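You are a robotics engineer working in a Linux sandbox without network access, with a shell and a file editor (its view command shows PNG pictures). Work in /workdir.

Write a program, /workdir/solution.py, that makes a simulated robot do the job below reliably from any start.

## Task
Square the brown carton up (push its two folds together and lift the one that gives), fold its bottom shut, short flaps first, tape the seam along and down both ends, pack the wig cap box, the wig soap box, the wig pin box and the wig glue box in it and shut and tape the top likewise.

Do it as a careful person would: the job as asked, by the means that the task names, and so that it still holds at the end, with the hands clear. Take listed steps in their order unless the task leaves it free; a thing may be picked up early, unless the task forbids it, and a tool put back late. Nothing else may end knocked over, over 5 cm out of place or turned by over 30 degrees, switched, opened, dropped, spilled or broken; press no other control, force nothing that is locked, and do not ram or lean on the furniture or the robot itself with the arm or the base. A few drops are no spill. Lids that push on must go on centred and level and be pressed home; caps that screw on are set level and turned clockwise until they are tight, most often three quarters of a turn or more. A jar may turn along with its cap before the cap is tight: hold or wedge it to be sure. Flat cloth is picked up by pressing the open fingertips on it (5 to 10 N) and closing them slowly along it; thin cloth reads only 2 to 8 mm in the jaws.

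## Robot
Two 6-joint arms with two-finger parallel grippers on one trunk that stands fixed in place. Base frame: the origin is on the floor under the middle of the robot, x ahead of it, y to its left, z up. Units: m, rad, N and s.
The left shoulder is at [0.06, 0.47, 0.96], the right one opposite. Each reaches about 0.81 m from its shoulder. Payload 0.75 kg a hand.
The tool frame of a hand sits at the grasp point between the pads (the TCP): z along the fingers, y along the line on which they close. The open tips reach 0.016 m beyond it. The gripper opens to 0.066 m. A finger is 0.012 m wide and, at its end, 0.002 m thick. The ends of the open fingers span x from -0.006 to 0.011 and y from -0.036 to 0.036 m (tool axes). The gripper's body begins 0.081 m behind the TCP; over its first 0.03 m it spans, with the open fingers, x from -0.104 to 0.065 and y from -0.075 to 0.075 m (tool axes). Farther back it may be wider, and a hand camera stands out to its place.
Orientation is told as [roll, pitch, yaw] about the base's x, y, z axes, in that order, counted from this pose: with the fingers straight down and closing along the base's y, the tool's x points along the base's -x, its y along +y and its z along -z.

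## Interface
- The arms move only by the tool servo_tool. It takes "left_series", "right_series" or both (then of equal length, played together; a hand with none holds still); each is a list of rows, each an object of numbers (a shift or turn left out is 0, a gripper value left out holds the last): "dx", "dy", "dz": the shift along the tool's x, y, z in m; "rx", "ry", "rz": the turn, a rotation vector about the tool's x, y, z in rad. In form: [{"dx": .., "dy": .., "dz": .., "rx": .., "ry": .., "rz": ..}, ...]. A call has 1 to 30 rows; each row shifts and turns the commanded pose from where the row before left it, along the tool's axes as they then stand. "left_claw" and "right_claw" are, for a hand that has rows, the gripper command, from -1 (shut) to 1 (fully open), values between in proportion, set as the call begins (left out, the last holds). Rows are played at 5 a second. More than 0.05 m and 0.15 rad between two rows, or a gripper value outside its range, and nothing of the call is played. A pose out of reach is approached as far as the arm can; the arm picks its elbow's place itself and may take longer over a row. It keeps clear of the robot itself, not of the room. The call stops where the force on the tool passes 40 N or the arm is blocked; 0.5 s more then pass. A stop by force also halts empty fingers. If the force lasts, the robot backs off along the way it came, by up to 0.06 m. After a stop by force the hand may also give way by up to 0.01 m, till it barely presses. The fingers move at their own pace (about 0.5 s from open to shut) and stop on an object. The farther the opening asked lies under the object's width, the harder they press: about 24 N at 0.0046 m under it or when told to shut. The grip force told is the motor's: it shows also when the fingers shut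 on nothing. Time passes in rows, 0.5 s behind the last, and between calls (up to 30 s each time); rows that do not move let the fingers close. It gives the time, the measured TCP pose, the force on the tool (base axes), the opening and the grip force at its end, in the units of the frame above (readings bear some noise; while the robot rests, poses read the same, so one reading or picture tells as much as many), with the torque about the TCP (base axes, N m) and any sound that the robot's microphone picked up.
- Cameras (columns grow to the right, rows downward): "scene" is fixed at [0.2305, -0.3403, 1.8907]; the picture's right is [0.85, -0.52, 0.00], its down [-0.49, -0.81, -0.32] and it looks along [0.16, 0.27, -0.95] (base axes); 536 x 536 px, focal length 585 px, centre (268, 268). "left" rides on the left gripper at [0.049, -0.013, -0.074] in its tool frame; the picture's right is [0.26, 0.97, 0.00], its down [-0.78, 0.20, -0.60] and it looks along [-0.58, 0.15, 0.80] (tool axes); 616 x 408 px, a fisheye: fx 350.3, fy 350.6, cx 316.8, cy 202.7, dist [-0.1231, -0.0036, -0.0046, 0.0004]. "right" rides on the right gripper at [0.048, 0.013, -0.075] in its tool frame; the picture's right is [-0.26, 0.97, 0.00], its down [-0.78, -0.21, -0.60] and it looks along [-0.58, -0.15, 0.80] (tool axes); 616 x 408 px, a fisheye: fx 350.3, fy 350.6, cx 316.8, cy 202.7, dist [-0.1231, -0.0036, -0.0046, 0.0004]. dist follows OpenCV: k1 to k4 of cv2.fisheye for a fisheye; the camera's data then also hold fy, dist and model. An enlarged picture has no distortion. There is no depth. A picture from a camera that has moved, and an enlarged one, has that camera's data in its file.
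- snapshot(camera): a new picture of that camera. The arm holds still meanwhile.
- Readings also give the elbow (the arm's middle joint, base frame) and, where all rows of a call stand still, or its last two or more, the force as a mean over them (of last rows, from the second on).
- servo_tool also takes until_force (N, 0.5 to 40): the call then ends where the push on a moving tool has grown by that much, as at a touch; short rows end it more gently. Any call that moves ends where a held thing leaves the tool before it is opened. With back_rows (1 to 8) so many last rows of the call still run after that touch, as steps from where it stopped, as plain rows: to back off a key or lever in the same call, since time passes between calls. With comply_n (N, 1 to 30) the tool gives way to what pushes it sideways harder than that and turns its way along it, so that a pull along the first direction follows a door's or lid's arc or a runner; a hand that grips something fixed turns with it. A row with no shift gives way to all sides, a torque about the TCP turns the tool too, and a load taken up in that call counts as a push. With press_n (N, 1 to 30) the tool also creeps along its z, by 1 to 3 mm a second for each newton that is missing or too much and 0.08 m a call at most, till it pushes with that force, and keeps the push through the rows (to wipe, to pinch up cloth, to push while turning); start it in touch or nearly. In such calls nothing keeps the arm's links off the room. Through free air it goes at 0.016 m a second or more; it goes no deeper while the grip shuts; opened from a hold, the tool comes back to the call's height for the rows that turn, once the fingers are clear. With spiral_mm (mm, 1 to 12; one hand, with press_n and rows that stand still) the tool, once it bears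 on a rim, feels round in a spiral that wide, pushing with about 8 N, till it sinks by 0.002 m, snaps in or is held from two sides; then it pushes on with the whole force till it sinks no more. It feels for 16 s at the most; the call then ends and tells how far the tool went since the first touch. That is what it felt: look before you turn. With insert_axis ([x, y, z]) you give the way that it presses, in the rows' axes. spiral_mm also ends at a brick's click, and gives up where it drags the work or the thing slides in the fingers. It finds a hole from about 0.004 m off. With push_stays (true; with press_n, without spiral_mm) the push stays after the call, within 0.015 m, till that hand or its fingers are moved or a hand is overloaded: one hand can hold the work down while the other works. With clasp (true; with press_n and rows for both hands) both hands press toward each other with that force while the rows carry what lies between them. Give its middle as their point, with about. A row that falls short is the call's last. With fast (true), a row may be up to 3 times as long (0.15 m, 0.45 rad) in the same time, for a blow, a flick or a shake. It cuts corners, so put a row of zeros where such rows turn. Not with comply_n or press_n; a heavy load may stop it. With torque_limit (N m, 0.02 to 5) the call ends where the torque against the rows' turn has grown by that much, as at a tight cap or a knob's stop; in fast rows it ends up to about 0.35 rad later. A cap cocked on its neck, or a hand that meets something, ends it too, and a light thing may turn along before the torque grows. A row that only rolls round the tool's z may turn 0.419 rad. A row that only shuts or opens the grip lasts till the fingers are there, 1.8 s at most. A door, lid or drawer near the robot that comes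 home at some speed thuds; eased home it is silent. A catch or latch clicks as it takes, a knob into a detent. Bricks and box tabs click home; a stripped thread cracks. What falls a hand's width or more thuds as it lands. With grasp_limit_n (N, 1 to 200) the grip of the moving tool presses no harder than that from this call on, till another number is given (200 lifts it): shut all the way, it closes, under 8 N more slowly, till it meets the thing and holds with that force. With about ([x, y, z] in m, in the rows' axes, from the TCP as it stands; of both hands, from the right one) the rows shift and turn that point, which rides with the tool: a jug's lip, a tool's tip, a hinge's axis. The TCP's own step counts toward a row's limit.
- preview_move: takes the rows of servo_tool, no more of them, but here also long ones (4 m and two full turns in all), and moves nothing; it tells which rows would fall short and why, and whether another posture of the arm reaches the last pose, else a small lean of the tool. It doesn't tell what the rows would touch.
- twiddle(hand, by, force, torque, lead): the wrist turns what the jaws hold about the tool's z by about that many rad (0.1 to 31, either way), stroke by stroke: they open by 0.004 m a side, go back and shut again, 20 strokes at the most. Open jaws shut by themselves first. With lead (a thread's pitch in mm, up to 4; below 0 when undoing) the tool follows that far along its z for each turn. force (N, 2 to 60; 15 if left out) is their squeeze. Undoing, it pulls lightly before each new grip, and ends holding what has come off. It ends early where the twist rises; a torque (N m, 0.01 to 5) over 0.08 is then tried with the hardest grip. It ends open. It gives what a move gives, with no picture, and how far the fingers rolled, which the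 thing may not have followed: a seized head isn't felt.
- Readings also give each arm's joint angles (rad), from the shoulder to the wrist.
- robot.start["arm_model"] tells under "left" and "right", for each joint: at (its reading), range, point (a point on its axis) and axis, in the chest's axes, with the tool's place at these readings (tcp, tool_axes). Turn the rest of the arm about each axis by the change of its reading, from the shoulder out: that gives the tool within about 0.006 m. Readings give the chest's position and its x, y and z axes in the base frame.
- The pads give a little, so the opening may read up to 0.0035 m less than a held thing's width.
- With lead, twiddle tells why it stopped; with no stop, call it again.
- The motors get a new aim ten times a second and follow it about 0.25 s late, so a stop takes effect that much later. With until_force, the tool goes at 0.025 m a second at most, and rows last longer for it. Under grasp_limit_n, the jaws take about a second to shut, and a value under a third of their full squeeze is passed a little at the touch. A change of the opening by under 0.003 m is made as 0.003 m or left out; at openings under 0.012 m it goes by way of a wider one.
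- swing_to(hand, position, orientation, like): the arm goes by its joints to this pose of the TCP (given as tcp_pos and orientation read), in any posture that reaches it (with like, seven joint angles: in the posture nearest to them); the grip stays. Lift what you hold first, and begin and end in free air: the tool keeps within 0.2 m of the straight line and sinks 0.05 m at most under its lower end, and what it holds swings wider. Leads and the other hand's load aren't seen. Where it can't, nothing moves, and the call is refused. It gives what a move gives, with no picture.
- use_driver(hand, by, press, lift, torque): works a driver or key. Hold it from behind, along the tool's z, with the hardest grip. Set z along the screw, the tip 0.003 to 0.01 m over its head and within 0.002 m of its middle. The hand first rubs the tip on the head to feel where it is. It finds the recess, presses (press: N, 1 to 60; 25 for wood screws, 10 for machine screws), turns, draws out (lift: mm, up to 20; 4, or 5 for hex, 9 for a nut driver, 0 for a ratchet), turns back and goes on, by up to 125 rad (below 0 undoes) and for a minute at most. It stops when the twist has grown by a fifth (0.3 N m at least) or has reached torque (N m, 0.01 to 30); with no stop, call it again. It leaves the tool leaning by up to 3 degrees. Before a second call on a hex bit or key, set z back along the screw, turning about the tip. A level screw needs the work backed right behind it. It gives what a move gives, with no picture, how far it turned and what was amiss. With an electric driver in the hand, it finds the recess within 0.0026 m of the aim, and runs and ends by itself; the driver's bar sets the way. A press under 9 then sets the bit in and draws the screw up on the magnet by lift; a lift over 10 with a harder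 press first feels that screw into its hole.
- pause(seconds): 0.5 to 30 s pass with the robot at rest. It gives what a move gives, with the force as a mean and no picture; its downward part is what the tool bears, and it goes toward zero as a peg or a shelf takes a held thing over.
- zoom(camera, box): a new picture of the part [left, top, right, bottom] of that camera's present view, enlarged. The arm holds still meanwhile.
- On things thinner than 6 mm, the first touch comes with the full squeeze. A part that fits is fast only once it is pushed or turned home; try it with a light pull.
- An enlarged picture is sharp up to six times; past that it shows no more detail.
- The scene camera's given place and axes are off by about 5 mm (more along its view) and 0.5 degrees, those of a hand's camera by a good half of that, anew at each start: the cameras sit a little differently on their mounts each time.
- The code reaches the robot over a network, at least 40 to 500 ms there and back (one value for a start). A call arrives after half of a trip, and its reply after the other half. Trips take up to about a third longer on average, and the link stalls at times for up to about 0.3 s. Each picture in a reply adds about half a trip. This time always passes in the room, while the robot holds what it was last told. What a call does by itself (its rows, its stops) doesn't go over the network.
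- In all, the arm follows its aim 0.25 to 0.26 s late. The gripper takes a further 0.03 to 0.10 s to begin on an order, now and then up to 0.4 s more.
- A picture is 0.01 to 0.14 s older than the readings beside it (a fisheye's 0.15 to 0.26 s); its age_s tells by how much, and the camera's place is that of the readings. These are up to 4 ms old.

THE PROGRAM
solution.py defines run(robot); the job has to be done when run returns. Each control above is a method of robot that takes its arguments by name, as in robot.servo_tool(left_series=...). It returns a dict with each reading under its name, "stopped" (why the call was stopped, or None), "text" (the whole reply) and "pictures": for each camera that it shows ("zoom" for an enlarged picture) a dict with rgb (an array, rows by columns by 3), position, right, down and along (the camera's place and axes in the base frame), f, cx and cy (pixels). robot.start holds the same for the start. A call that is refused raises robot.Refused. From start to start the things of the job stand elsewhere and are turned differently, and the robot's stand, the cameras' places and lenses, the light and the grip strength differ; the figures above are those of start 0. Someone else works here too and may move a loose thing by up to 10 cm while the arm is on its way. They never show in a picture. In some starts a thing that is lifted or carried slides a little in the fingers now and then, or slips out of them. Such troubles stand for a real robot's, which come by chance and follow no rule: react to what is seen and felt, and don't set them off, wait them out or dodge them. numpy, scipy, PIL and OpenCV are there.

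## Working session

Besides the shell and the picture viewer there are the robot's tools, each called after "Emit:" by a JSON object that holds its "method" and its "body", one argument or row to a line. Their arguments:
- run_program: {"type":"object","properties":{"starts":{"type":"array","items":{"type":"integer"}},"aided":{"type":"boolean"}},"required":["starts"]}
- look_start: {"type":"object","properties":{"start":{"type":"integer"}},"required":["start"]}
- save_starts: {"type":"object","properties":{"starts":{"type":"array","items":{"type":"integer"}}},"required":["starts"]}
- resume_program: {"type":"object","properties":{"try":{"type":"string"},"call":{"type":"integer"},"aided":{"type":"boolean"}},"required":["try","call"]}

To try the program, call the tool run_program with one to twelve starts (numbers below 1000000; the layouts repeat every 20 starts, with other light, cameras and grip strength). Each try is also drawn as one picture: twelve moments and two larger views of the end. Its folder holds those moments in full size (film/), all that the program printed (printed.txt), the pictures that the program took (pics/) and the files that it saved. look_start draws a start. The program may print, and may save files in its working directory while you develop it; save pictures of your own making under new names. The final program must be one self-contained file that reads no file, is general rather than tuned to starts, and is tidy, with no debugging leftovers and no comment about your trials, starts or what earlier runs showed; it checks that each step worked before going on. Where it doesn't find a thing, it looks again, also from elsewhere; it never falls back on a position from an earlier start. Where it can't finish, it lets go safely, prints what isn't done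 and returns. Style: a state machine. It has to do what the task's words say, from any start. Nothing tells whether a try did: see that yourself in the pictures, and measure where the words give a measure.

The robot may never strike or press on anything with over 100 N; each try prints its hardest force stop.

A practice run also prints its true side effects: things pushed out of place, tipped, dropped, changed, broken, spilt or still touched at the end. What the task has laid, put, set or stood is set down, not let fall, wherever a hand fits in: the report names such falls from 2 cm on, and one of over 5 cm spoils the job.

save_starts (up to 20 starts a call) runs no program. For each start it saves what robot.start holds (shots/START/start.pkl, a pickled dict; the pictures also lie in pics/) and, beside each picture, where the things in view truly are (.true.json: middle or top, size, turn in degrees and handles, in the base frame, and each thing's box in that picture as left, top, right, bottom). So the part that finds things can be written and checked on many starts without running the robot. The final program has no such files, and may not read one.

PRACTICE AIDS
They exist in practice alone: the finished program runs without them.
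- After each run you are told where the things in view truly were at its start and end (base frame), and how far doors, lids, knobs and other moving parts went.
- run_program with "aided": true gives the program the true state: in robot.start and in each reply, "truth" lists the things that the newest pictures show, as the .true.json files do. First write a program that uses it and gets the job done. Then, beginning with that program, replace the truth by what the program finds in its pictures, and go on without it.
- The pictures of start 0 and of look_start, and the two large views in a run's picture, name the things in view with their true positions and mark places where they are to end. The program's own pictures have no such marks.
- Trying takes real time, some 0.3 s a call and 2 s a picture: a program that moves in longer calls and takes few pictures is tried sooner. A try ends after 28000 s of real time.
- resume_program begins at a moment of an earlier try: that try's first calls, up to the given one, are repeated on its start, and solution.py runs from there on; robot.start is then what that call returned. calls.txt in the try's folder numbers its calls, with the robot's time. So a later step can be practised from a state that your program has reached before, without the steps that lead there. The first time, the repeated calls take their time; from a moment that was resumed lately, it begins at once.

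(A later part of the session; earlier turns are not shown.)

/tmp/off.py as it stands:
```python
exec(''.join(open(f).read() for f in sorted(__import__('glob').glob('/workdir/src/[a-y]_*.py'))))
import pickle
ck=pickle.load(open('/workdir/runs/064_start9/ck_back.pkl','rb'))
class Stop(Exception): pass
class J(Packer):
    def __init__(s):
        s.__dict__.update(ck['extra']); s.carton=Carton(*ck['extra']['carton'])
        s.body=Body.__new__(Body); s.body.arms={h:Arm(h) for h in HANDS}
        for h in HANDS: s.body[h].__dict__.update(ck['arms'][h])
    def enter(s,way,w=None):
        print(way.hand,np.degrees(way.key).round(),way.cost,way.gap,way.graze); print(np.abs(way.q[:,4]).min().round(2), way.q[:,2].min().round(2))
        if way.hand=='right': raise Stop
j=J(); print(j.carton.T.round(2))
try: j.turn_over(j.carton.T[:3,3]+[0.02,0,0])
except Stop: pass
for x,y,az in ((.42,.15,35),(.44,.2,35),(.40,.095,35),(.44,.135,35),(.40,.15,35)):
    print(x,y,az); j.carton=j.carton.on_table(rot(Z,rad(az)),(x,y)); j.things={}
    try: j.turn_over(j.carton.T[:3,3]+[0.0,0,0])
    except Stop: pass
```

```bash
cd /workdir && cat src/g_colours.py && ls runs/105_start97* | head -50
```

```text
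# ---------------------------------------------------------------- finding things by their colours

GUN = "red tape gun"
BOXES = {"wig cap box": (0.1, 0.052, 0.034), "wig soap box": (0.085, 0.055, 0.032),
         "wig pin box": (0.075, 0.045, 0.028), "wig glue box": (0.09, 0.036, 0.03)}
TRAY_FLOOR = TABLE + 0.004
HALVES = {GUN: np.array([0.1535, 0.0625, 0.029]), **{name: np.array(size) / 2 for name, size in BOXES.items()}}
HANDLE = np.concatenate([SIGNS * half for half in ((60, 7, 13), (57, 10, 13), (57, 7, 16))]) / 1000 + [-0.0935, -0.0175, 0]
HUB = np.array([(37 + 37 * np.cos(a), 9 + 37 * np.sin(a), 27) for a in np.arange(20) * np.pi / 10]) / 1000


def over(value, softness=0.05):
    return np.clip(value / softness + 0.5, 0, 1)


def filled(mark):
    """A mark with its patches filled in, so that a label counts with the colour round it."""
    mark = mark.astype(np.float32)
    for patch in cv2.findContours((mark > 0.6).astype(np.uint8), cv2.RETR_EXTERNAL, cv2.CHAIN_APPROX_SIMPLE)[0]:
        if cv2.contourArea(patch) > 100:
            cv2.fillConvexPoly(mark, cv2.convexHull(patch), 1)
    return mark


class Colours:
    """How far each pixel of a view shows wood or card, the robot, tape, or the colour that marks one of the things."""

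    def __init__(self, view):
        self.view, self.free = view, view.free().astype(np.float32)
        raw = blur(view.rgb.astype(np.float32), 0.7)
        red, green, blue = (np.log(raw * view.gains + 6) - np.log(WOOD + 6)).transpose(2, 0, 1)
        red = np.where(raw[..., 0] > 245, np.maximum(red, green), red)
        r, b = red - green, blue - green
        lit = over(raw.max(2) - 30, 15) * self.free
        self.marks = {name: lit * mark for name, mark in zip([GUN, *BOXES], (
            over(r - 0.25) * over(b + 0.15) * over(0.75 * r - b),
            over(r - 0.08) * over(b - 0.18) * over(b - 0.75 * r) * over(r + 0.28 - b),
            over(-0.38 - r) * over(b - 0.05) * over(raw.max(2) - 70, 20),
            over(r + 0.15) * over(b - 0.55) * over(b - r - 0.33),
            filled(over(np.interp(raw[..., 1], (200, 250), (-0.25, -0.03)) - b) * over(0.01 - 0.18 * b - r))))}
        self.warmth = blur(r - b / 4, 1.3).astype(np.float32)
        self.orange = lit * over(-0.2 - b) * (1 - self.marks["wig glue box"])
        self.plain = lit * over(0.12 - np.abs(r)) * over(0.17 - np.abs(b))
        self.dark = np.maximum(1 - lit, over(100 - raw.max(2), 30) * over(b - 0.12) * (1 - sum(self.marks.values()).clip(0, 1)))
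        self.glare = over(raw[..., 0] - 238, 12) * over(raw[..., 1] - 222, 12)

    def weights(self, name):
        """How much each pixel speaks for lying within the outline of a thing."""
        own = self.marks[name]
        if name == GUN:
            return (own - 0.6 * (1 - own) * (1 - self.dark) * (1 - self.orange)).astype(np.float32)
        kin = self.marks["wig glue box"] * (name == "wig pin box")
        others = (sum(self.marks.values()) - own - kin).clip(0, 1)
        return (0.6 * own + (1 - self.dark) * (1 - self.glare * (1 - own)) * (0.4 - 1.1 * self.plain - 0.7 * others)).astype(np.float32)


class Cover:
    """Sums of a view's weights within outlines."""

    def __init__(self, picture, name):
        self.view = picture.view
        self.sums = np.pad(np.cumsum(np.dstack([picture.weights(name), picture.free]), 1), ((0, 0), (1, 0), (0, 0)))

    def within(self, points):
        """The sum within the outline of a convex solid, and the number of its pixels."""
        ring = self.view.outline(points)
        if not len(ring):
            return np.zeros(2)
        ring = np.clip(ring + [0.5, 0], 0, np.array(self.sums.shape[1::-1]) - 1)
        total = np.diff(ring[:, 1]) @ read_out(self.sums, (ring[None, 1:] + ring[None, :-1]) / 2)[0]
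        return total * np.sign(np.diff(ring[:, 1]) @ (ring[1:, 0] + ring[:-1, 0]))


def solids(name, T, half, eye):
    """The convex parts of a thing that show its colour to an eye."""
    if name != GUN:
        return [apply(T, SIGNS * half)]
    return [apply(T, part) for part in [HANDLE] + [HUB] * bool((eye - apply(T, HUB[0])) @ T[:3, 2] > 0)]


def covered(covers, name, T, half):
    """The weights within a thing's outlines in some views, and the number of these pixels."""
    return sum((cover.within(part) for cover in covers for part in solids(name, T, half, cover.view.T[:3, 3])), np.zeros(2))


def plan_places(z, step):
    x, y = np.meshgrid(np.arange(0.12, 0.9, step), np.arange(-0.7, 0.8, step), indexing="ij")
    return np.stack([x, y, np.full(x.shape, z)], -1)


def spot_thing(colours, name, half, foot, taken, step=0.004):
    """Where a thing that rests at some height roughly is, going by a plan of its colour outside of some blocks."""
    places = plan_places(foot + 2 * half[2], step)
    votes = seen = 0
    for picture in colours:
        view = picture.view
        weight = ((view.T[2, 3] - TABLE) / ((places - view.T[:3, 3]) ** 2).sum(-1)) ** 2
        mark, shown = read_out(np.dstack([picture.marks[name], 1 - picture.dark]).astype(np.float32), view.pixels(places)).transpose(2, 0, 1)
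        votes, seen = votes + weight * mark, seen + weight * shown
    plan, found = (votes / (seen + 1) * (distances(places, taken) > 0.01)).astype(np.float32), []
    for heading in rad(np.arange(0, 360 if name == GUN else 180, 10)):
        shape = np.zeros((81, 81), np.float32)
        for part in solids(name, pose(R=rot(Z, heading)), half, Z):
            cv2.fillConvexPoly(shape, cv2.convexHull(np.round(part[:, 1::-1] / step + 40).astype(np.int32)), 1)
        match = cv2.filter2D(plan, -1, shape / shape.sum())
        found.append((match.max(), pose(places.reshape(-1, 3)[match.argmax()] - half[2] * Z, rot(Z, heading))))
    return max(found, key=lambda top: top[0])[1]


def fit_thing(colours, name, half, guess):
    """The pose near a guess, at its height, in which a thing fits some views best; how well it does, and its weight in all."""
    covers = [Cover(picture, name) for picture in colours]

    def made(values):
        return pose(guess[:3, 3] + [values[0], values[1], 0], rot(Z, values[2]) @ guess[:3, :3])

    def score(values):
        return covered(covers, name, made(values), half)[0]

    covers = [cover for cover in covers if covered([cover], name, guess, half)[1] > 100]
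    tries = sorted((shift + turn * Z for shift in grid(0.03, 0.015) for turn in rad([0] if name == GUN else range(-60, 91, 30))), key=score)
    T = made(max((climb(score, values, np.array([0.008, 0.008, rad(8)]), 5) for values in tries[-3:]), key=lambda fit: fit[1])[0])
    weight, pixels = covered(covers, name, T, half)
    return T, weight / (pixels + 300), weight
calls.txt
ck_0.pkl
ck_126.pkl
ck_63.pkl
film
film.png
hist.pkl
log.txt
pics
printed.txt
solution.py
v_055_tape.pkl
v_059_tape.pkl
v_063_tape.pkl
v_118_tape.pkl
v_122_tape.pkl
v_126_tape.pkl
v_cal.pkl
```

```bash
cd /workdir && cat src/m_survey.py && cat tools/vw.py && cat tools/off.py
```

```text
# ---------------------------------------------------------------- looking round

LOOKOUTS = np.array([(0.3, -0.5, 2.4, 0.1, 0.6, -0.7), (-0.2, -0.4, 2.5, 0.4, 1.1, -1.1), (-0.2, 0.3, 1.1, 0.3, 1.3, -1.8),
                     (1.2, -0.1, 2.2, -1.1, 1.4, -1.0), (0.8, -0.2, 2.0, -0.9, 0.8, -0.4), (1.2, -0.2, 2.2, -0.7, 0.8, 0.3),
                     (0.8, 0.1, 1.8, 0.1, 1.0, 0.2), (0.2, -0.4, 2.0, 0.0, 1.1, -0.6)])
PARKED, RAISED, OVERHEAD = ({hand: np.array(offsets) * [1, SIDE[hand], 1] for hand in HANDS} for offsets in (
    ((-0.1, 0.3, 0.31), (-0.03, 0.33, 0.3), (-0.13, 0.33, 0.26)),
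    ((-0.12, 0.2, 0.4), (-0.05, 0.24, 0.38), (-0.16, 0.24, 0.34)),
    ((-0.04, 0.07, 0.25), (-0.09, 0.04, 0.25), (0.0, 0.12, 0.23))))


def mirrored(hand, q):
    """A posture of the right arm, as the given arm takes it."""
    s = -SIDE[hand]
    return q * np.array([s, 1, 1, s, 1, s])


def leaning_sheet(points):
    """The block of the leaflet that stands behind the work: the plane with the most spots on it."""
    points = points[distances(points, [block((0.45, -0.45, TABLE + 0.02), (1.05, 0.65, TABLE + 0.3))]) < 0]
    if len(points) < 100:
        return None
    a, b, c = points[np.random.default_rng(0).integers(len(points), size=(3, 300))]
    normals = unit(np.cross(b - a, c - a))
    on = (np.abs(points @ normals.T - (a * normals).sum(1)) < 0.005) & (np.abs(normals[:, 0]) > 0.3)
    points = points[on[:, on.sum(0).argmax()]]
    normal = np.linalg.svd(points - points.mean(0), full_matrices=False)[2][2]
    R = aim(normal, Z)
    left, right = np.percentile(points @ R[:, 0], (1, 99))
    foot = points.mean(0) - R[:, 1] * (points[:, 2].mean() - TABLE) / R[2, 1]
    middle = foot + R[:, 0] * ((left + right) / 2 - foot @ R[:, 0]) + 0.15 * R[:, 1]
    return pose(middle, R), np.array([(right - left) / 2 + 0.03, 0.15, 0.005])


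class Surveyor(Bench):

    def views(self, *hands):
        self.robot.pause(seconds=0.5)
        return [View(self.robot.snapshot(camera=hand)["pictures"][hand], self.body[hand], self.gains[hand], self.arm(other(hand)))
                for hand in hands]

    def calibrate(self):
        """Look over the table from many postures, and find the errors of the arms from what the pictures have in common."""
        self.gains = {hand: np.ones(3, np.float32) for hand in HANDS}
        views = self.views(*HANDS)
        for hand in HANDS:
            for q in mirrored(hand, LOOKOUTS) + [0.25 * (hand == "right"), 0, 0, 0, 0, 0]:
                self.body.swing(hand, q)
                views += self.views(hand)
        sightings = Sightings(views)
        errors, meeting = sightings.fit()
        self.note("calibrated", meeting, len(sightings.pairs), [(e * np.r_[[57.3] * 6, [1000] * 3, [57.3] * 3]).round(2) for e in errors.values()])
        if meeting < 500:
            raise Trouble("the pictures have too little in common to calibrate the arms by")
        self.body.correct(errors)
        self.mounts = {view.hand: view.mount for view in views}
        self.gains = {hand: white_balance([view for view in views if view.hand == hand]) for hand in HANDS}
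        for view in views:
            view.errors, view.T, view.gains = errors[view.hand], view.placed(errors[view.hand]), self.gains[view.hand]
        return views, sightings.points(errors)

    def take_stock(self):
        """Calibrate, and find the leaflet, the things on their trays and, roughly, the flat carton between them."""
        views, points = self.calibrate()
        self.dump("cal", views)
        sheet = leaning_sheet(points)
        self.things = {"leaflet": sheet} if sheet else {}
        colours = [Colours(view) for view in views]
        for name in HALVES:
            if not self.found(name, colours):
                self.search(name)
        self.gun_home = self.things[GUN][0]
        row = np.array([self.things[name][0][:3, 3] for name in BOXES]) * [1, 1, 0]
        along = np.linalg.svd(row - row.mean(0))[2][0]
        self.things["gun tray"] = shifted(self.gun_home, (TABLE + 0.005 - self.gun_home[2, 3]) * Z), np.array([0.17, 0.075, 0.005])
        self.things["order tray"] = pose(row.mean(0) + (TABLE + 0.005) * Z, aim(Z, np.cross(Z, along))), np.array([0.16, 0.075, 0.005])
        self.carton = Carton(pose(), rad(2)).on_table(LYING, (row.mean(0) + self.gun_home[:3, 3]) / 2)

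    def watch(self, hand, target, offsets):
        """Bring a hand's camera to one of some offsets from a point, which then shows between the open fingers."""
        options = [((number, roll), number / 2, [pose(target + offset, aim(-offset, X) @ rot(Z, rad(roll)) @ rot(X, rad(-9))) @ inv(self.mounts[hand])])
                   for number, offset in enumerate(np.array(offsets)) for roll in range(0, 360, 20)]
        self.enter(choose(hand, options, hand_balls(hand, JAW), self.obstacles(hand), None, self.body[hand].joints, 0.05), JAW)

    def park(self, hand, places=PARKED):
        """Take a hand out of the way, to where its camera sees the carton."""
        self.watch(hand, self.carton.T[:3, 3], places[hand])

    def found(self, name, colours, foot=TRAY_FLOOR):
        """Whether a thing shows in some views; its place is then noted."""
        taken = [self.things[GUN]] if name != GUN and GUN in self.things else []
        halves = [HALVES[name]] + [HALVES[name][[0, 2, 1]]] * (name in self.fumbled)
        fits = [(*fit_thing(colours, name, half, spot_thing(colours, name, half, foot, taken)), half) for half in halves]
        T, quality, _, half = max(fits, key=lambda fit: fit[2])
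        self.tcheck(name, T, quality, colours)
        if quality < (0.35 if name == GUN else 0.12) or distances(T[:3, 3], taken) < 0.02:
            return False
        self.things[name] = T, half
        return True

    def shows(self, name):
        """Look for a thing outside of the carton, from above: where it last was, and then all over its side of the table."""
        hand = "left" if name == GUN else "right"
        last = [self.things[name][0][:3, 3]] if name in self.things else []
        for place in last + [np.array([0.43, y * SIDE[hand], TABLE]) for y in (0.3, 0.45, 0.1)]:
            self.watch(hand, place, OVERHEAD[hand] * (1.2 if name == GUN else 1))
            view, = self.views(hand)
            view.hidden += self.carton.blocks() if self.carton else []
            if self.found(name, [Colours(view)]):
                return True
        return False

    def search(self, name):
        if not self.shows(name):
            raise Trouble("the %s isn't to be seen" % name)

    def stays(self, name, hand):
        """Whether a thing, seen from a hand that is about to take it, is still where it was noted; each alarm widens the limits."""
        T, half = self.things[name]
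        colours = [Colours(view) for view in self.views(hand)]
        now, quality, _ = fit_thing(colours, name, half, T)
        self.tcheck(name, now, quality, colours)
        moved = inv(T) @ now
        turn = wrap(np.arctan2(moved[1, 0], moved[0, 0]), np.pi)
        limits = np.array([0.02 if name == GUN else 0.009, 0.008, rad(8)]) * (1 + self.alarms[name] / 2)
        there = quality > 0.1 and (np.abs([*moved[:2, 3], turn]) < limits).all()
        self.alarms[name] += not there
        return there

    def find_carton(self, first=PARKED):
        """Look at the carton from both sides, and from higher up if need be; gives the views."""
        for places in (first, RAISED):
            for hand in HANDS:
                self.park(hand, places)
            views = self.views(*HANDS)
            edges, fits = [Edges(view) for view in views], []
            guesses = [self.carton] + [guess for guess in self.maybe if guess is not self.carton]
            for reach, turn in ((0.03, rad(15)), (0.12, rad(36))):
                fits += [fit_carton(edges, guess, reach, turn) for guess in guesses]
                best = max(fits, key=lambda fit: fit[1])[0]
                if clearness(edges, best) > 0.085:
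                    break
            self.kcheck(views, best, clearness(edges, best), fits)
            if clearness(edges, best) > 0.05:
                self.carton, self.maybe = best, [best]
                return views
        raise Trouble("the carton isn't to be seen")

    def follow_carton(self, hand):
        """Check with one parked hand that the carton still stands where it was seen."""
        edges = [Edges(view) for view in self.views(hand)]
        k = fit_carton(edges, self.carton, 0.02, rad(9))[0]
        self.kcheck([e.view for e in edges], k, clearness(edges, k), [])
        if clearness(edges, k) < 0.06 or gap(k.T, self.carton.T)[0] > 0.008:
            self.find_carton()
# vw.py RUN_startN dumpglob... [env C cols, S scale] -> /tmp/m.png
import os; exec(open('/workdir/tools/off.py').read())
ims=[]
for g in sys.argv[2:]:
    r,g=(g.split(':') if ':' in g else (sys.argv[1],g))
    for f in sorted(glob.glob('/workdir/runs/%s/v_%s*.pkl'%(r,g))):
        for v in load(f)['views']: ims.append(v.rgb)
m=tile(ims,int(os.environ.get('C',2))); s=float(os.environ.get('S',1)); save(cv2.resize(m,None,fx=s,fy=s,interpolation=cv2.INTER_AREA))
# offline access to the sources and to dumped views
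import sys,glob,pickle,time
exec(''.join(open(f).read() for f in sorted(glob.glob('/workdir/src/[a-y]_*.py'))))
np.set_printoptions(precision=3,suppress=True,linewidth=200)
def load(p):
    d=pickle.load(open(p,'rb')); vs=[]
    for s in d['views']:
        v=View.__new__(View); v.errors=d['errors'][s['hand']]; v.__dict__.update(s); vs.append(v)
    d['views']=vs; d['truth']={k.replace('brown carton ',''):t for k,t in d['truth'].items()}; return d
def save(im,p='/tmp/m.png'): cv2.imwrite(p,np.ascontiguousarray(im[...,::-1]) if im.ndim==3 else im)
def tile(ims,c):
    ims=list(ims)+[np.zeros_like(ims[0])]*(-len(ims)%c); return np.vstack([np.hstack(ims[i:i+c]) for i in range(0,len(ims),c)])
def draw(v,blocks,col=(0,255,0),im=None):
    im=v.rgb.copy() if im is None else im; p,s=rims(blocks,v.T[:3,3]); ok=in_sight(p,v.T[:3,3],blocks)
    for a in v.pixels(p[ok]): cv2.circle(im,tuple(int(x*8) for x in a),6,col,-1,cv2.LINE_AA,3)
    return im
def kdiff(a,b):
    return '%s az %.1f co %.1f fl %s'%(((a.T[:3,3]-b.T[:3,3])*1000).round(1),np.degrees(wrap(np.arctan2(a.T[1,0],a.T[0,0])-np.arctan2(b.T[1,0],b.T[0,0]))),np.degrees(a.corner-b.corner),np.degrees(a.flaps-b.flaps)[4:].round())
def cal(s):
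    f=(glob.glob('/workdir/keep/d*/%d_v_cal.pkl'%s)+glob.glob('/workdir/keep/cal_%d.pkl'%s))[0]; d=load(f)
    G={h:white_balance([v for v in d['views'] if v.hand==h]) for h in HANDS}
    for v in d['views']: v.gains=G[v.hand]
    return d
def tpose(t): return pose(t['centre'],rot(Z,rad(t['yaw'])))
def tdiff(a,b,period=360): return '%s %.1f'%(((a[:3,3]-b[:3,3])*1000).round(1),np.degrees(wrap(np.arctan2(a[1,0],a[0,0])-np.arctan2(b[1,0],b[0,0]),rad(period))))
```

```bash
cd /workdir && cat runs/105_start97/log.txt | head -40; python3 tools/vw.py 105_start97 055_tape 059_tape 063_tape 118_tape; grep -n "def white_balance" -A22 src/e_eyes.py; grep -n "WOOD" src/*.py
```

```text
STATE survey [0 t0]
    calibrated 3850 8944 [array([ 0.21, -0.08,  0.09, -0.03, -0.11,  2.95, -2.3 , -1.03, -1.48, -0.11, -0.09,  0.02]), array([-0.23,  0.21, -0.09,  1.4 , -0.66,  1.56,  0.46,  3.01, -1.52,  0.04, -0.13,  0.01])]
  FOUND red tape gun 360,418,773 y2 q-0.03 | true 355,399,773 y-1.0 t0
    left (0, 40) cost 0.1 gap 218 graze inf [-0.31  0.2   1.67 -0.03  1.48  0.66] [-0.31  0.2   1.67 -0.03  1.48  0.66]
    travel left 0.5 2
  FOUND red tape gun 351,492,773 y-130 q0.00 | true 355,399,773 y-1.0 t0
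    left (0, 20) cost 0.0 gap 226 graze inf [ 0.14  0.22  1.68 -0.06  1.56  0.79] [ 0.14  0.22  1.68 -0.06  1.56  0.79]
    travel left 0.5 2
  FOUND red tape gun 258,466,773 y-122 q0.07 | true 355,399,773 y-1.0 t0
    left (0, 80) cost 0.1 gap 202 graze inf [-0.83  0.47  1.26  0.17  1.52  0.76] [-0.83  0.47  1.26  0.17  1.52  0.76]
    travel left 0.5 2
  FOUND red tape gun 150,-700,773 y0 q0.00 | true 355,399,773 y-1.0 t0
    TROUBLE the red tape gun isn't to be seen
STATE retreat [63 t73]
STATE survey [63 t73]
    calibrated 4037 9216 [array([ 0.24, -0.01,  0.  , -0.06, -0.03,  2.93, -2.78, -1.09, -2.56, -0.12, -0.01,  0.02]), array([-0.19,  0.3 , -0.22,  1.37, -0.58,  1.58,  0.79,  2.85, -2.03, -0.01, -0.2 ,  0.01])]
  FOUND red tape gun 357,416,773 y-2 q0.18 | true 355,399,773 y-1.0 t0
    left (0, 40) cost 0.1 gap 218 graze inf [-0.31  0.21  1.67 -0.03  1.48  0.66] [-0.31  0.21  1.67 -0.03  1.48  0.66]
    travel left 0.5 2
  FOUND red tape gun 359,498,773 y45 q0.00 | true 355,399,773 y-1.0 t0
    left (0, 20) cost 0.0 gap 227 graze inf [ 0.14  0.22  1.67 -0.06  1.56  0.79] [ 0.14  0.22  1.67 -0.06  1.56  0.79]
    travel left 0.5 2
  FOUND red tape gun 341,371,773 y-36 q-0.04 | true 355,399,773 y-1.0 t0
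    left (0, 80) cost 0.1 gap 202 graze inf [-0.83  0.47  1.26  0.18  1.52  0.76] [-0.83  0.47  1.26  0.18  1.52  0.76]
    travel left 0.5 2
  FOUND red tape gun 150,-700,773 y0 q0.00 | true 355,399,773 y-1.0 t0
    TROUBLE the red tape gun isn't to be seen
STATE retreat [126 t148]
GIVE UP survey the red tape gun isn't to be seen
END survey taped 0 ['wig cap box', 'wig soap box', 'wig pin box', 'wig glue box'] t148
76:def white_balance(views):
77-    """The gains that give the wood in some pictures of the table its usual colour."""
78-    pixels = np.concatenate([view.rgb[view.free() > 0][::16] for view in views]).astype(np.float32)
79-    red, green, blue = pixels.T
80-    return WOOD / np.median(pixels[(red > 110) & (red < 240) & (red > 1.1 * green) & (green > 1.22 * blue)], 0)
81-
82-
83-def read_out(picture, pixels):
84-    """A picture's values at a two-dimensional array of places; zero outside of it."""
85-    return cv2.remap(picture, pixels.astype(np.float32), None, cv2.INTER_LINEAR)
86-
87-
88-# ---------------------------------------------------------------- finding the arms' own errors
89-
90-USUAL_ERRORS = np.r_[rad([0.8, 0.6, 0.8, 2.5, 2.5, 3]), [0.003] * 3, [0.004] * 3]
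91-
92-
93-def marks(view):
94-    """Distinct spots of a picture: their pixels, and descriptions to know them again by."""
95-    grey = cv2.resize(cv2.cvtColor(view.rgb, cv2.COLOR_RGB2GRAY), None, fx=2, fy=2, interpolation=cv2.INTER_CUBIC)
96-    spots, looks = cv2.SIFT_create(2000, contrastThreshold=0.02).detectAndCompute(grey, None)
97-    return np.array([spot.pt for spot in spots]) / 2 - 0.375, np.sqrt(looks / (looks.sum(1, keepdims=True) + 1e-6))
98-
src/e_eyes.py:65:WOOD = np.float32([205, 162, 114])
src/e_eyes.py:80:    return WOOD / np.median(pixels[(red > 110) & (red < 240) & (red > 1.1 * green) & (green > 1.22 * blue)], 0)
src/g_colours.py:33:        red, green, blue = (np.log(raw * view.gains + 6) - np.log(WOOD + 6)).transpose(2, 0, 1)
```

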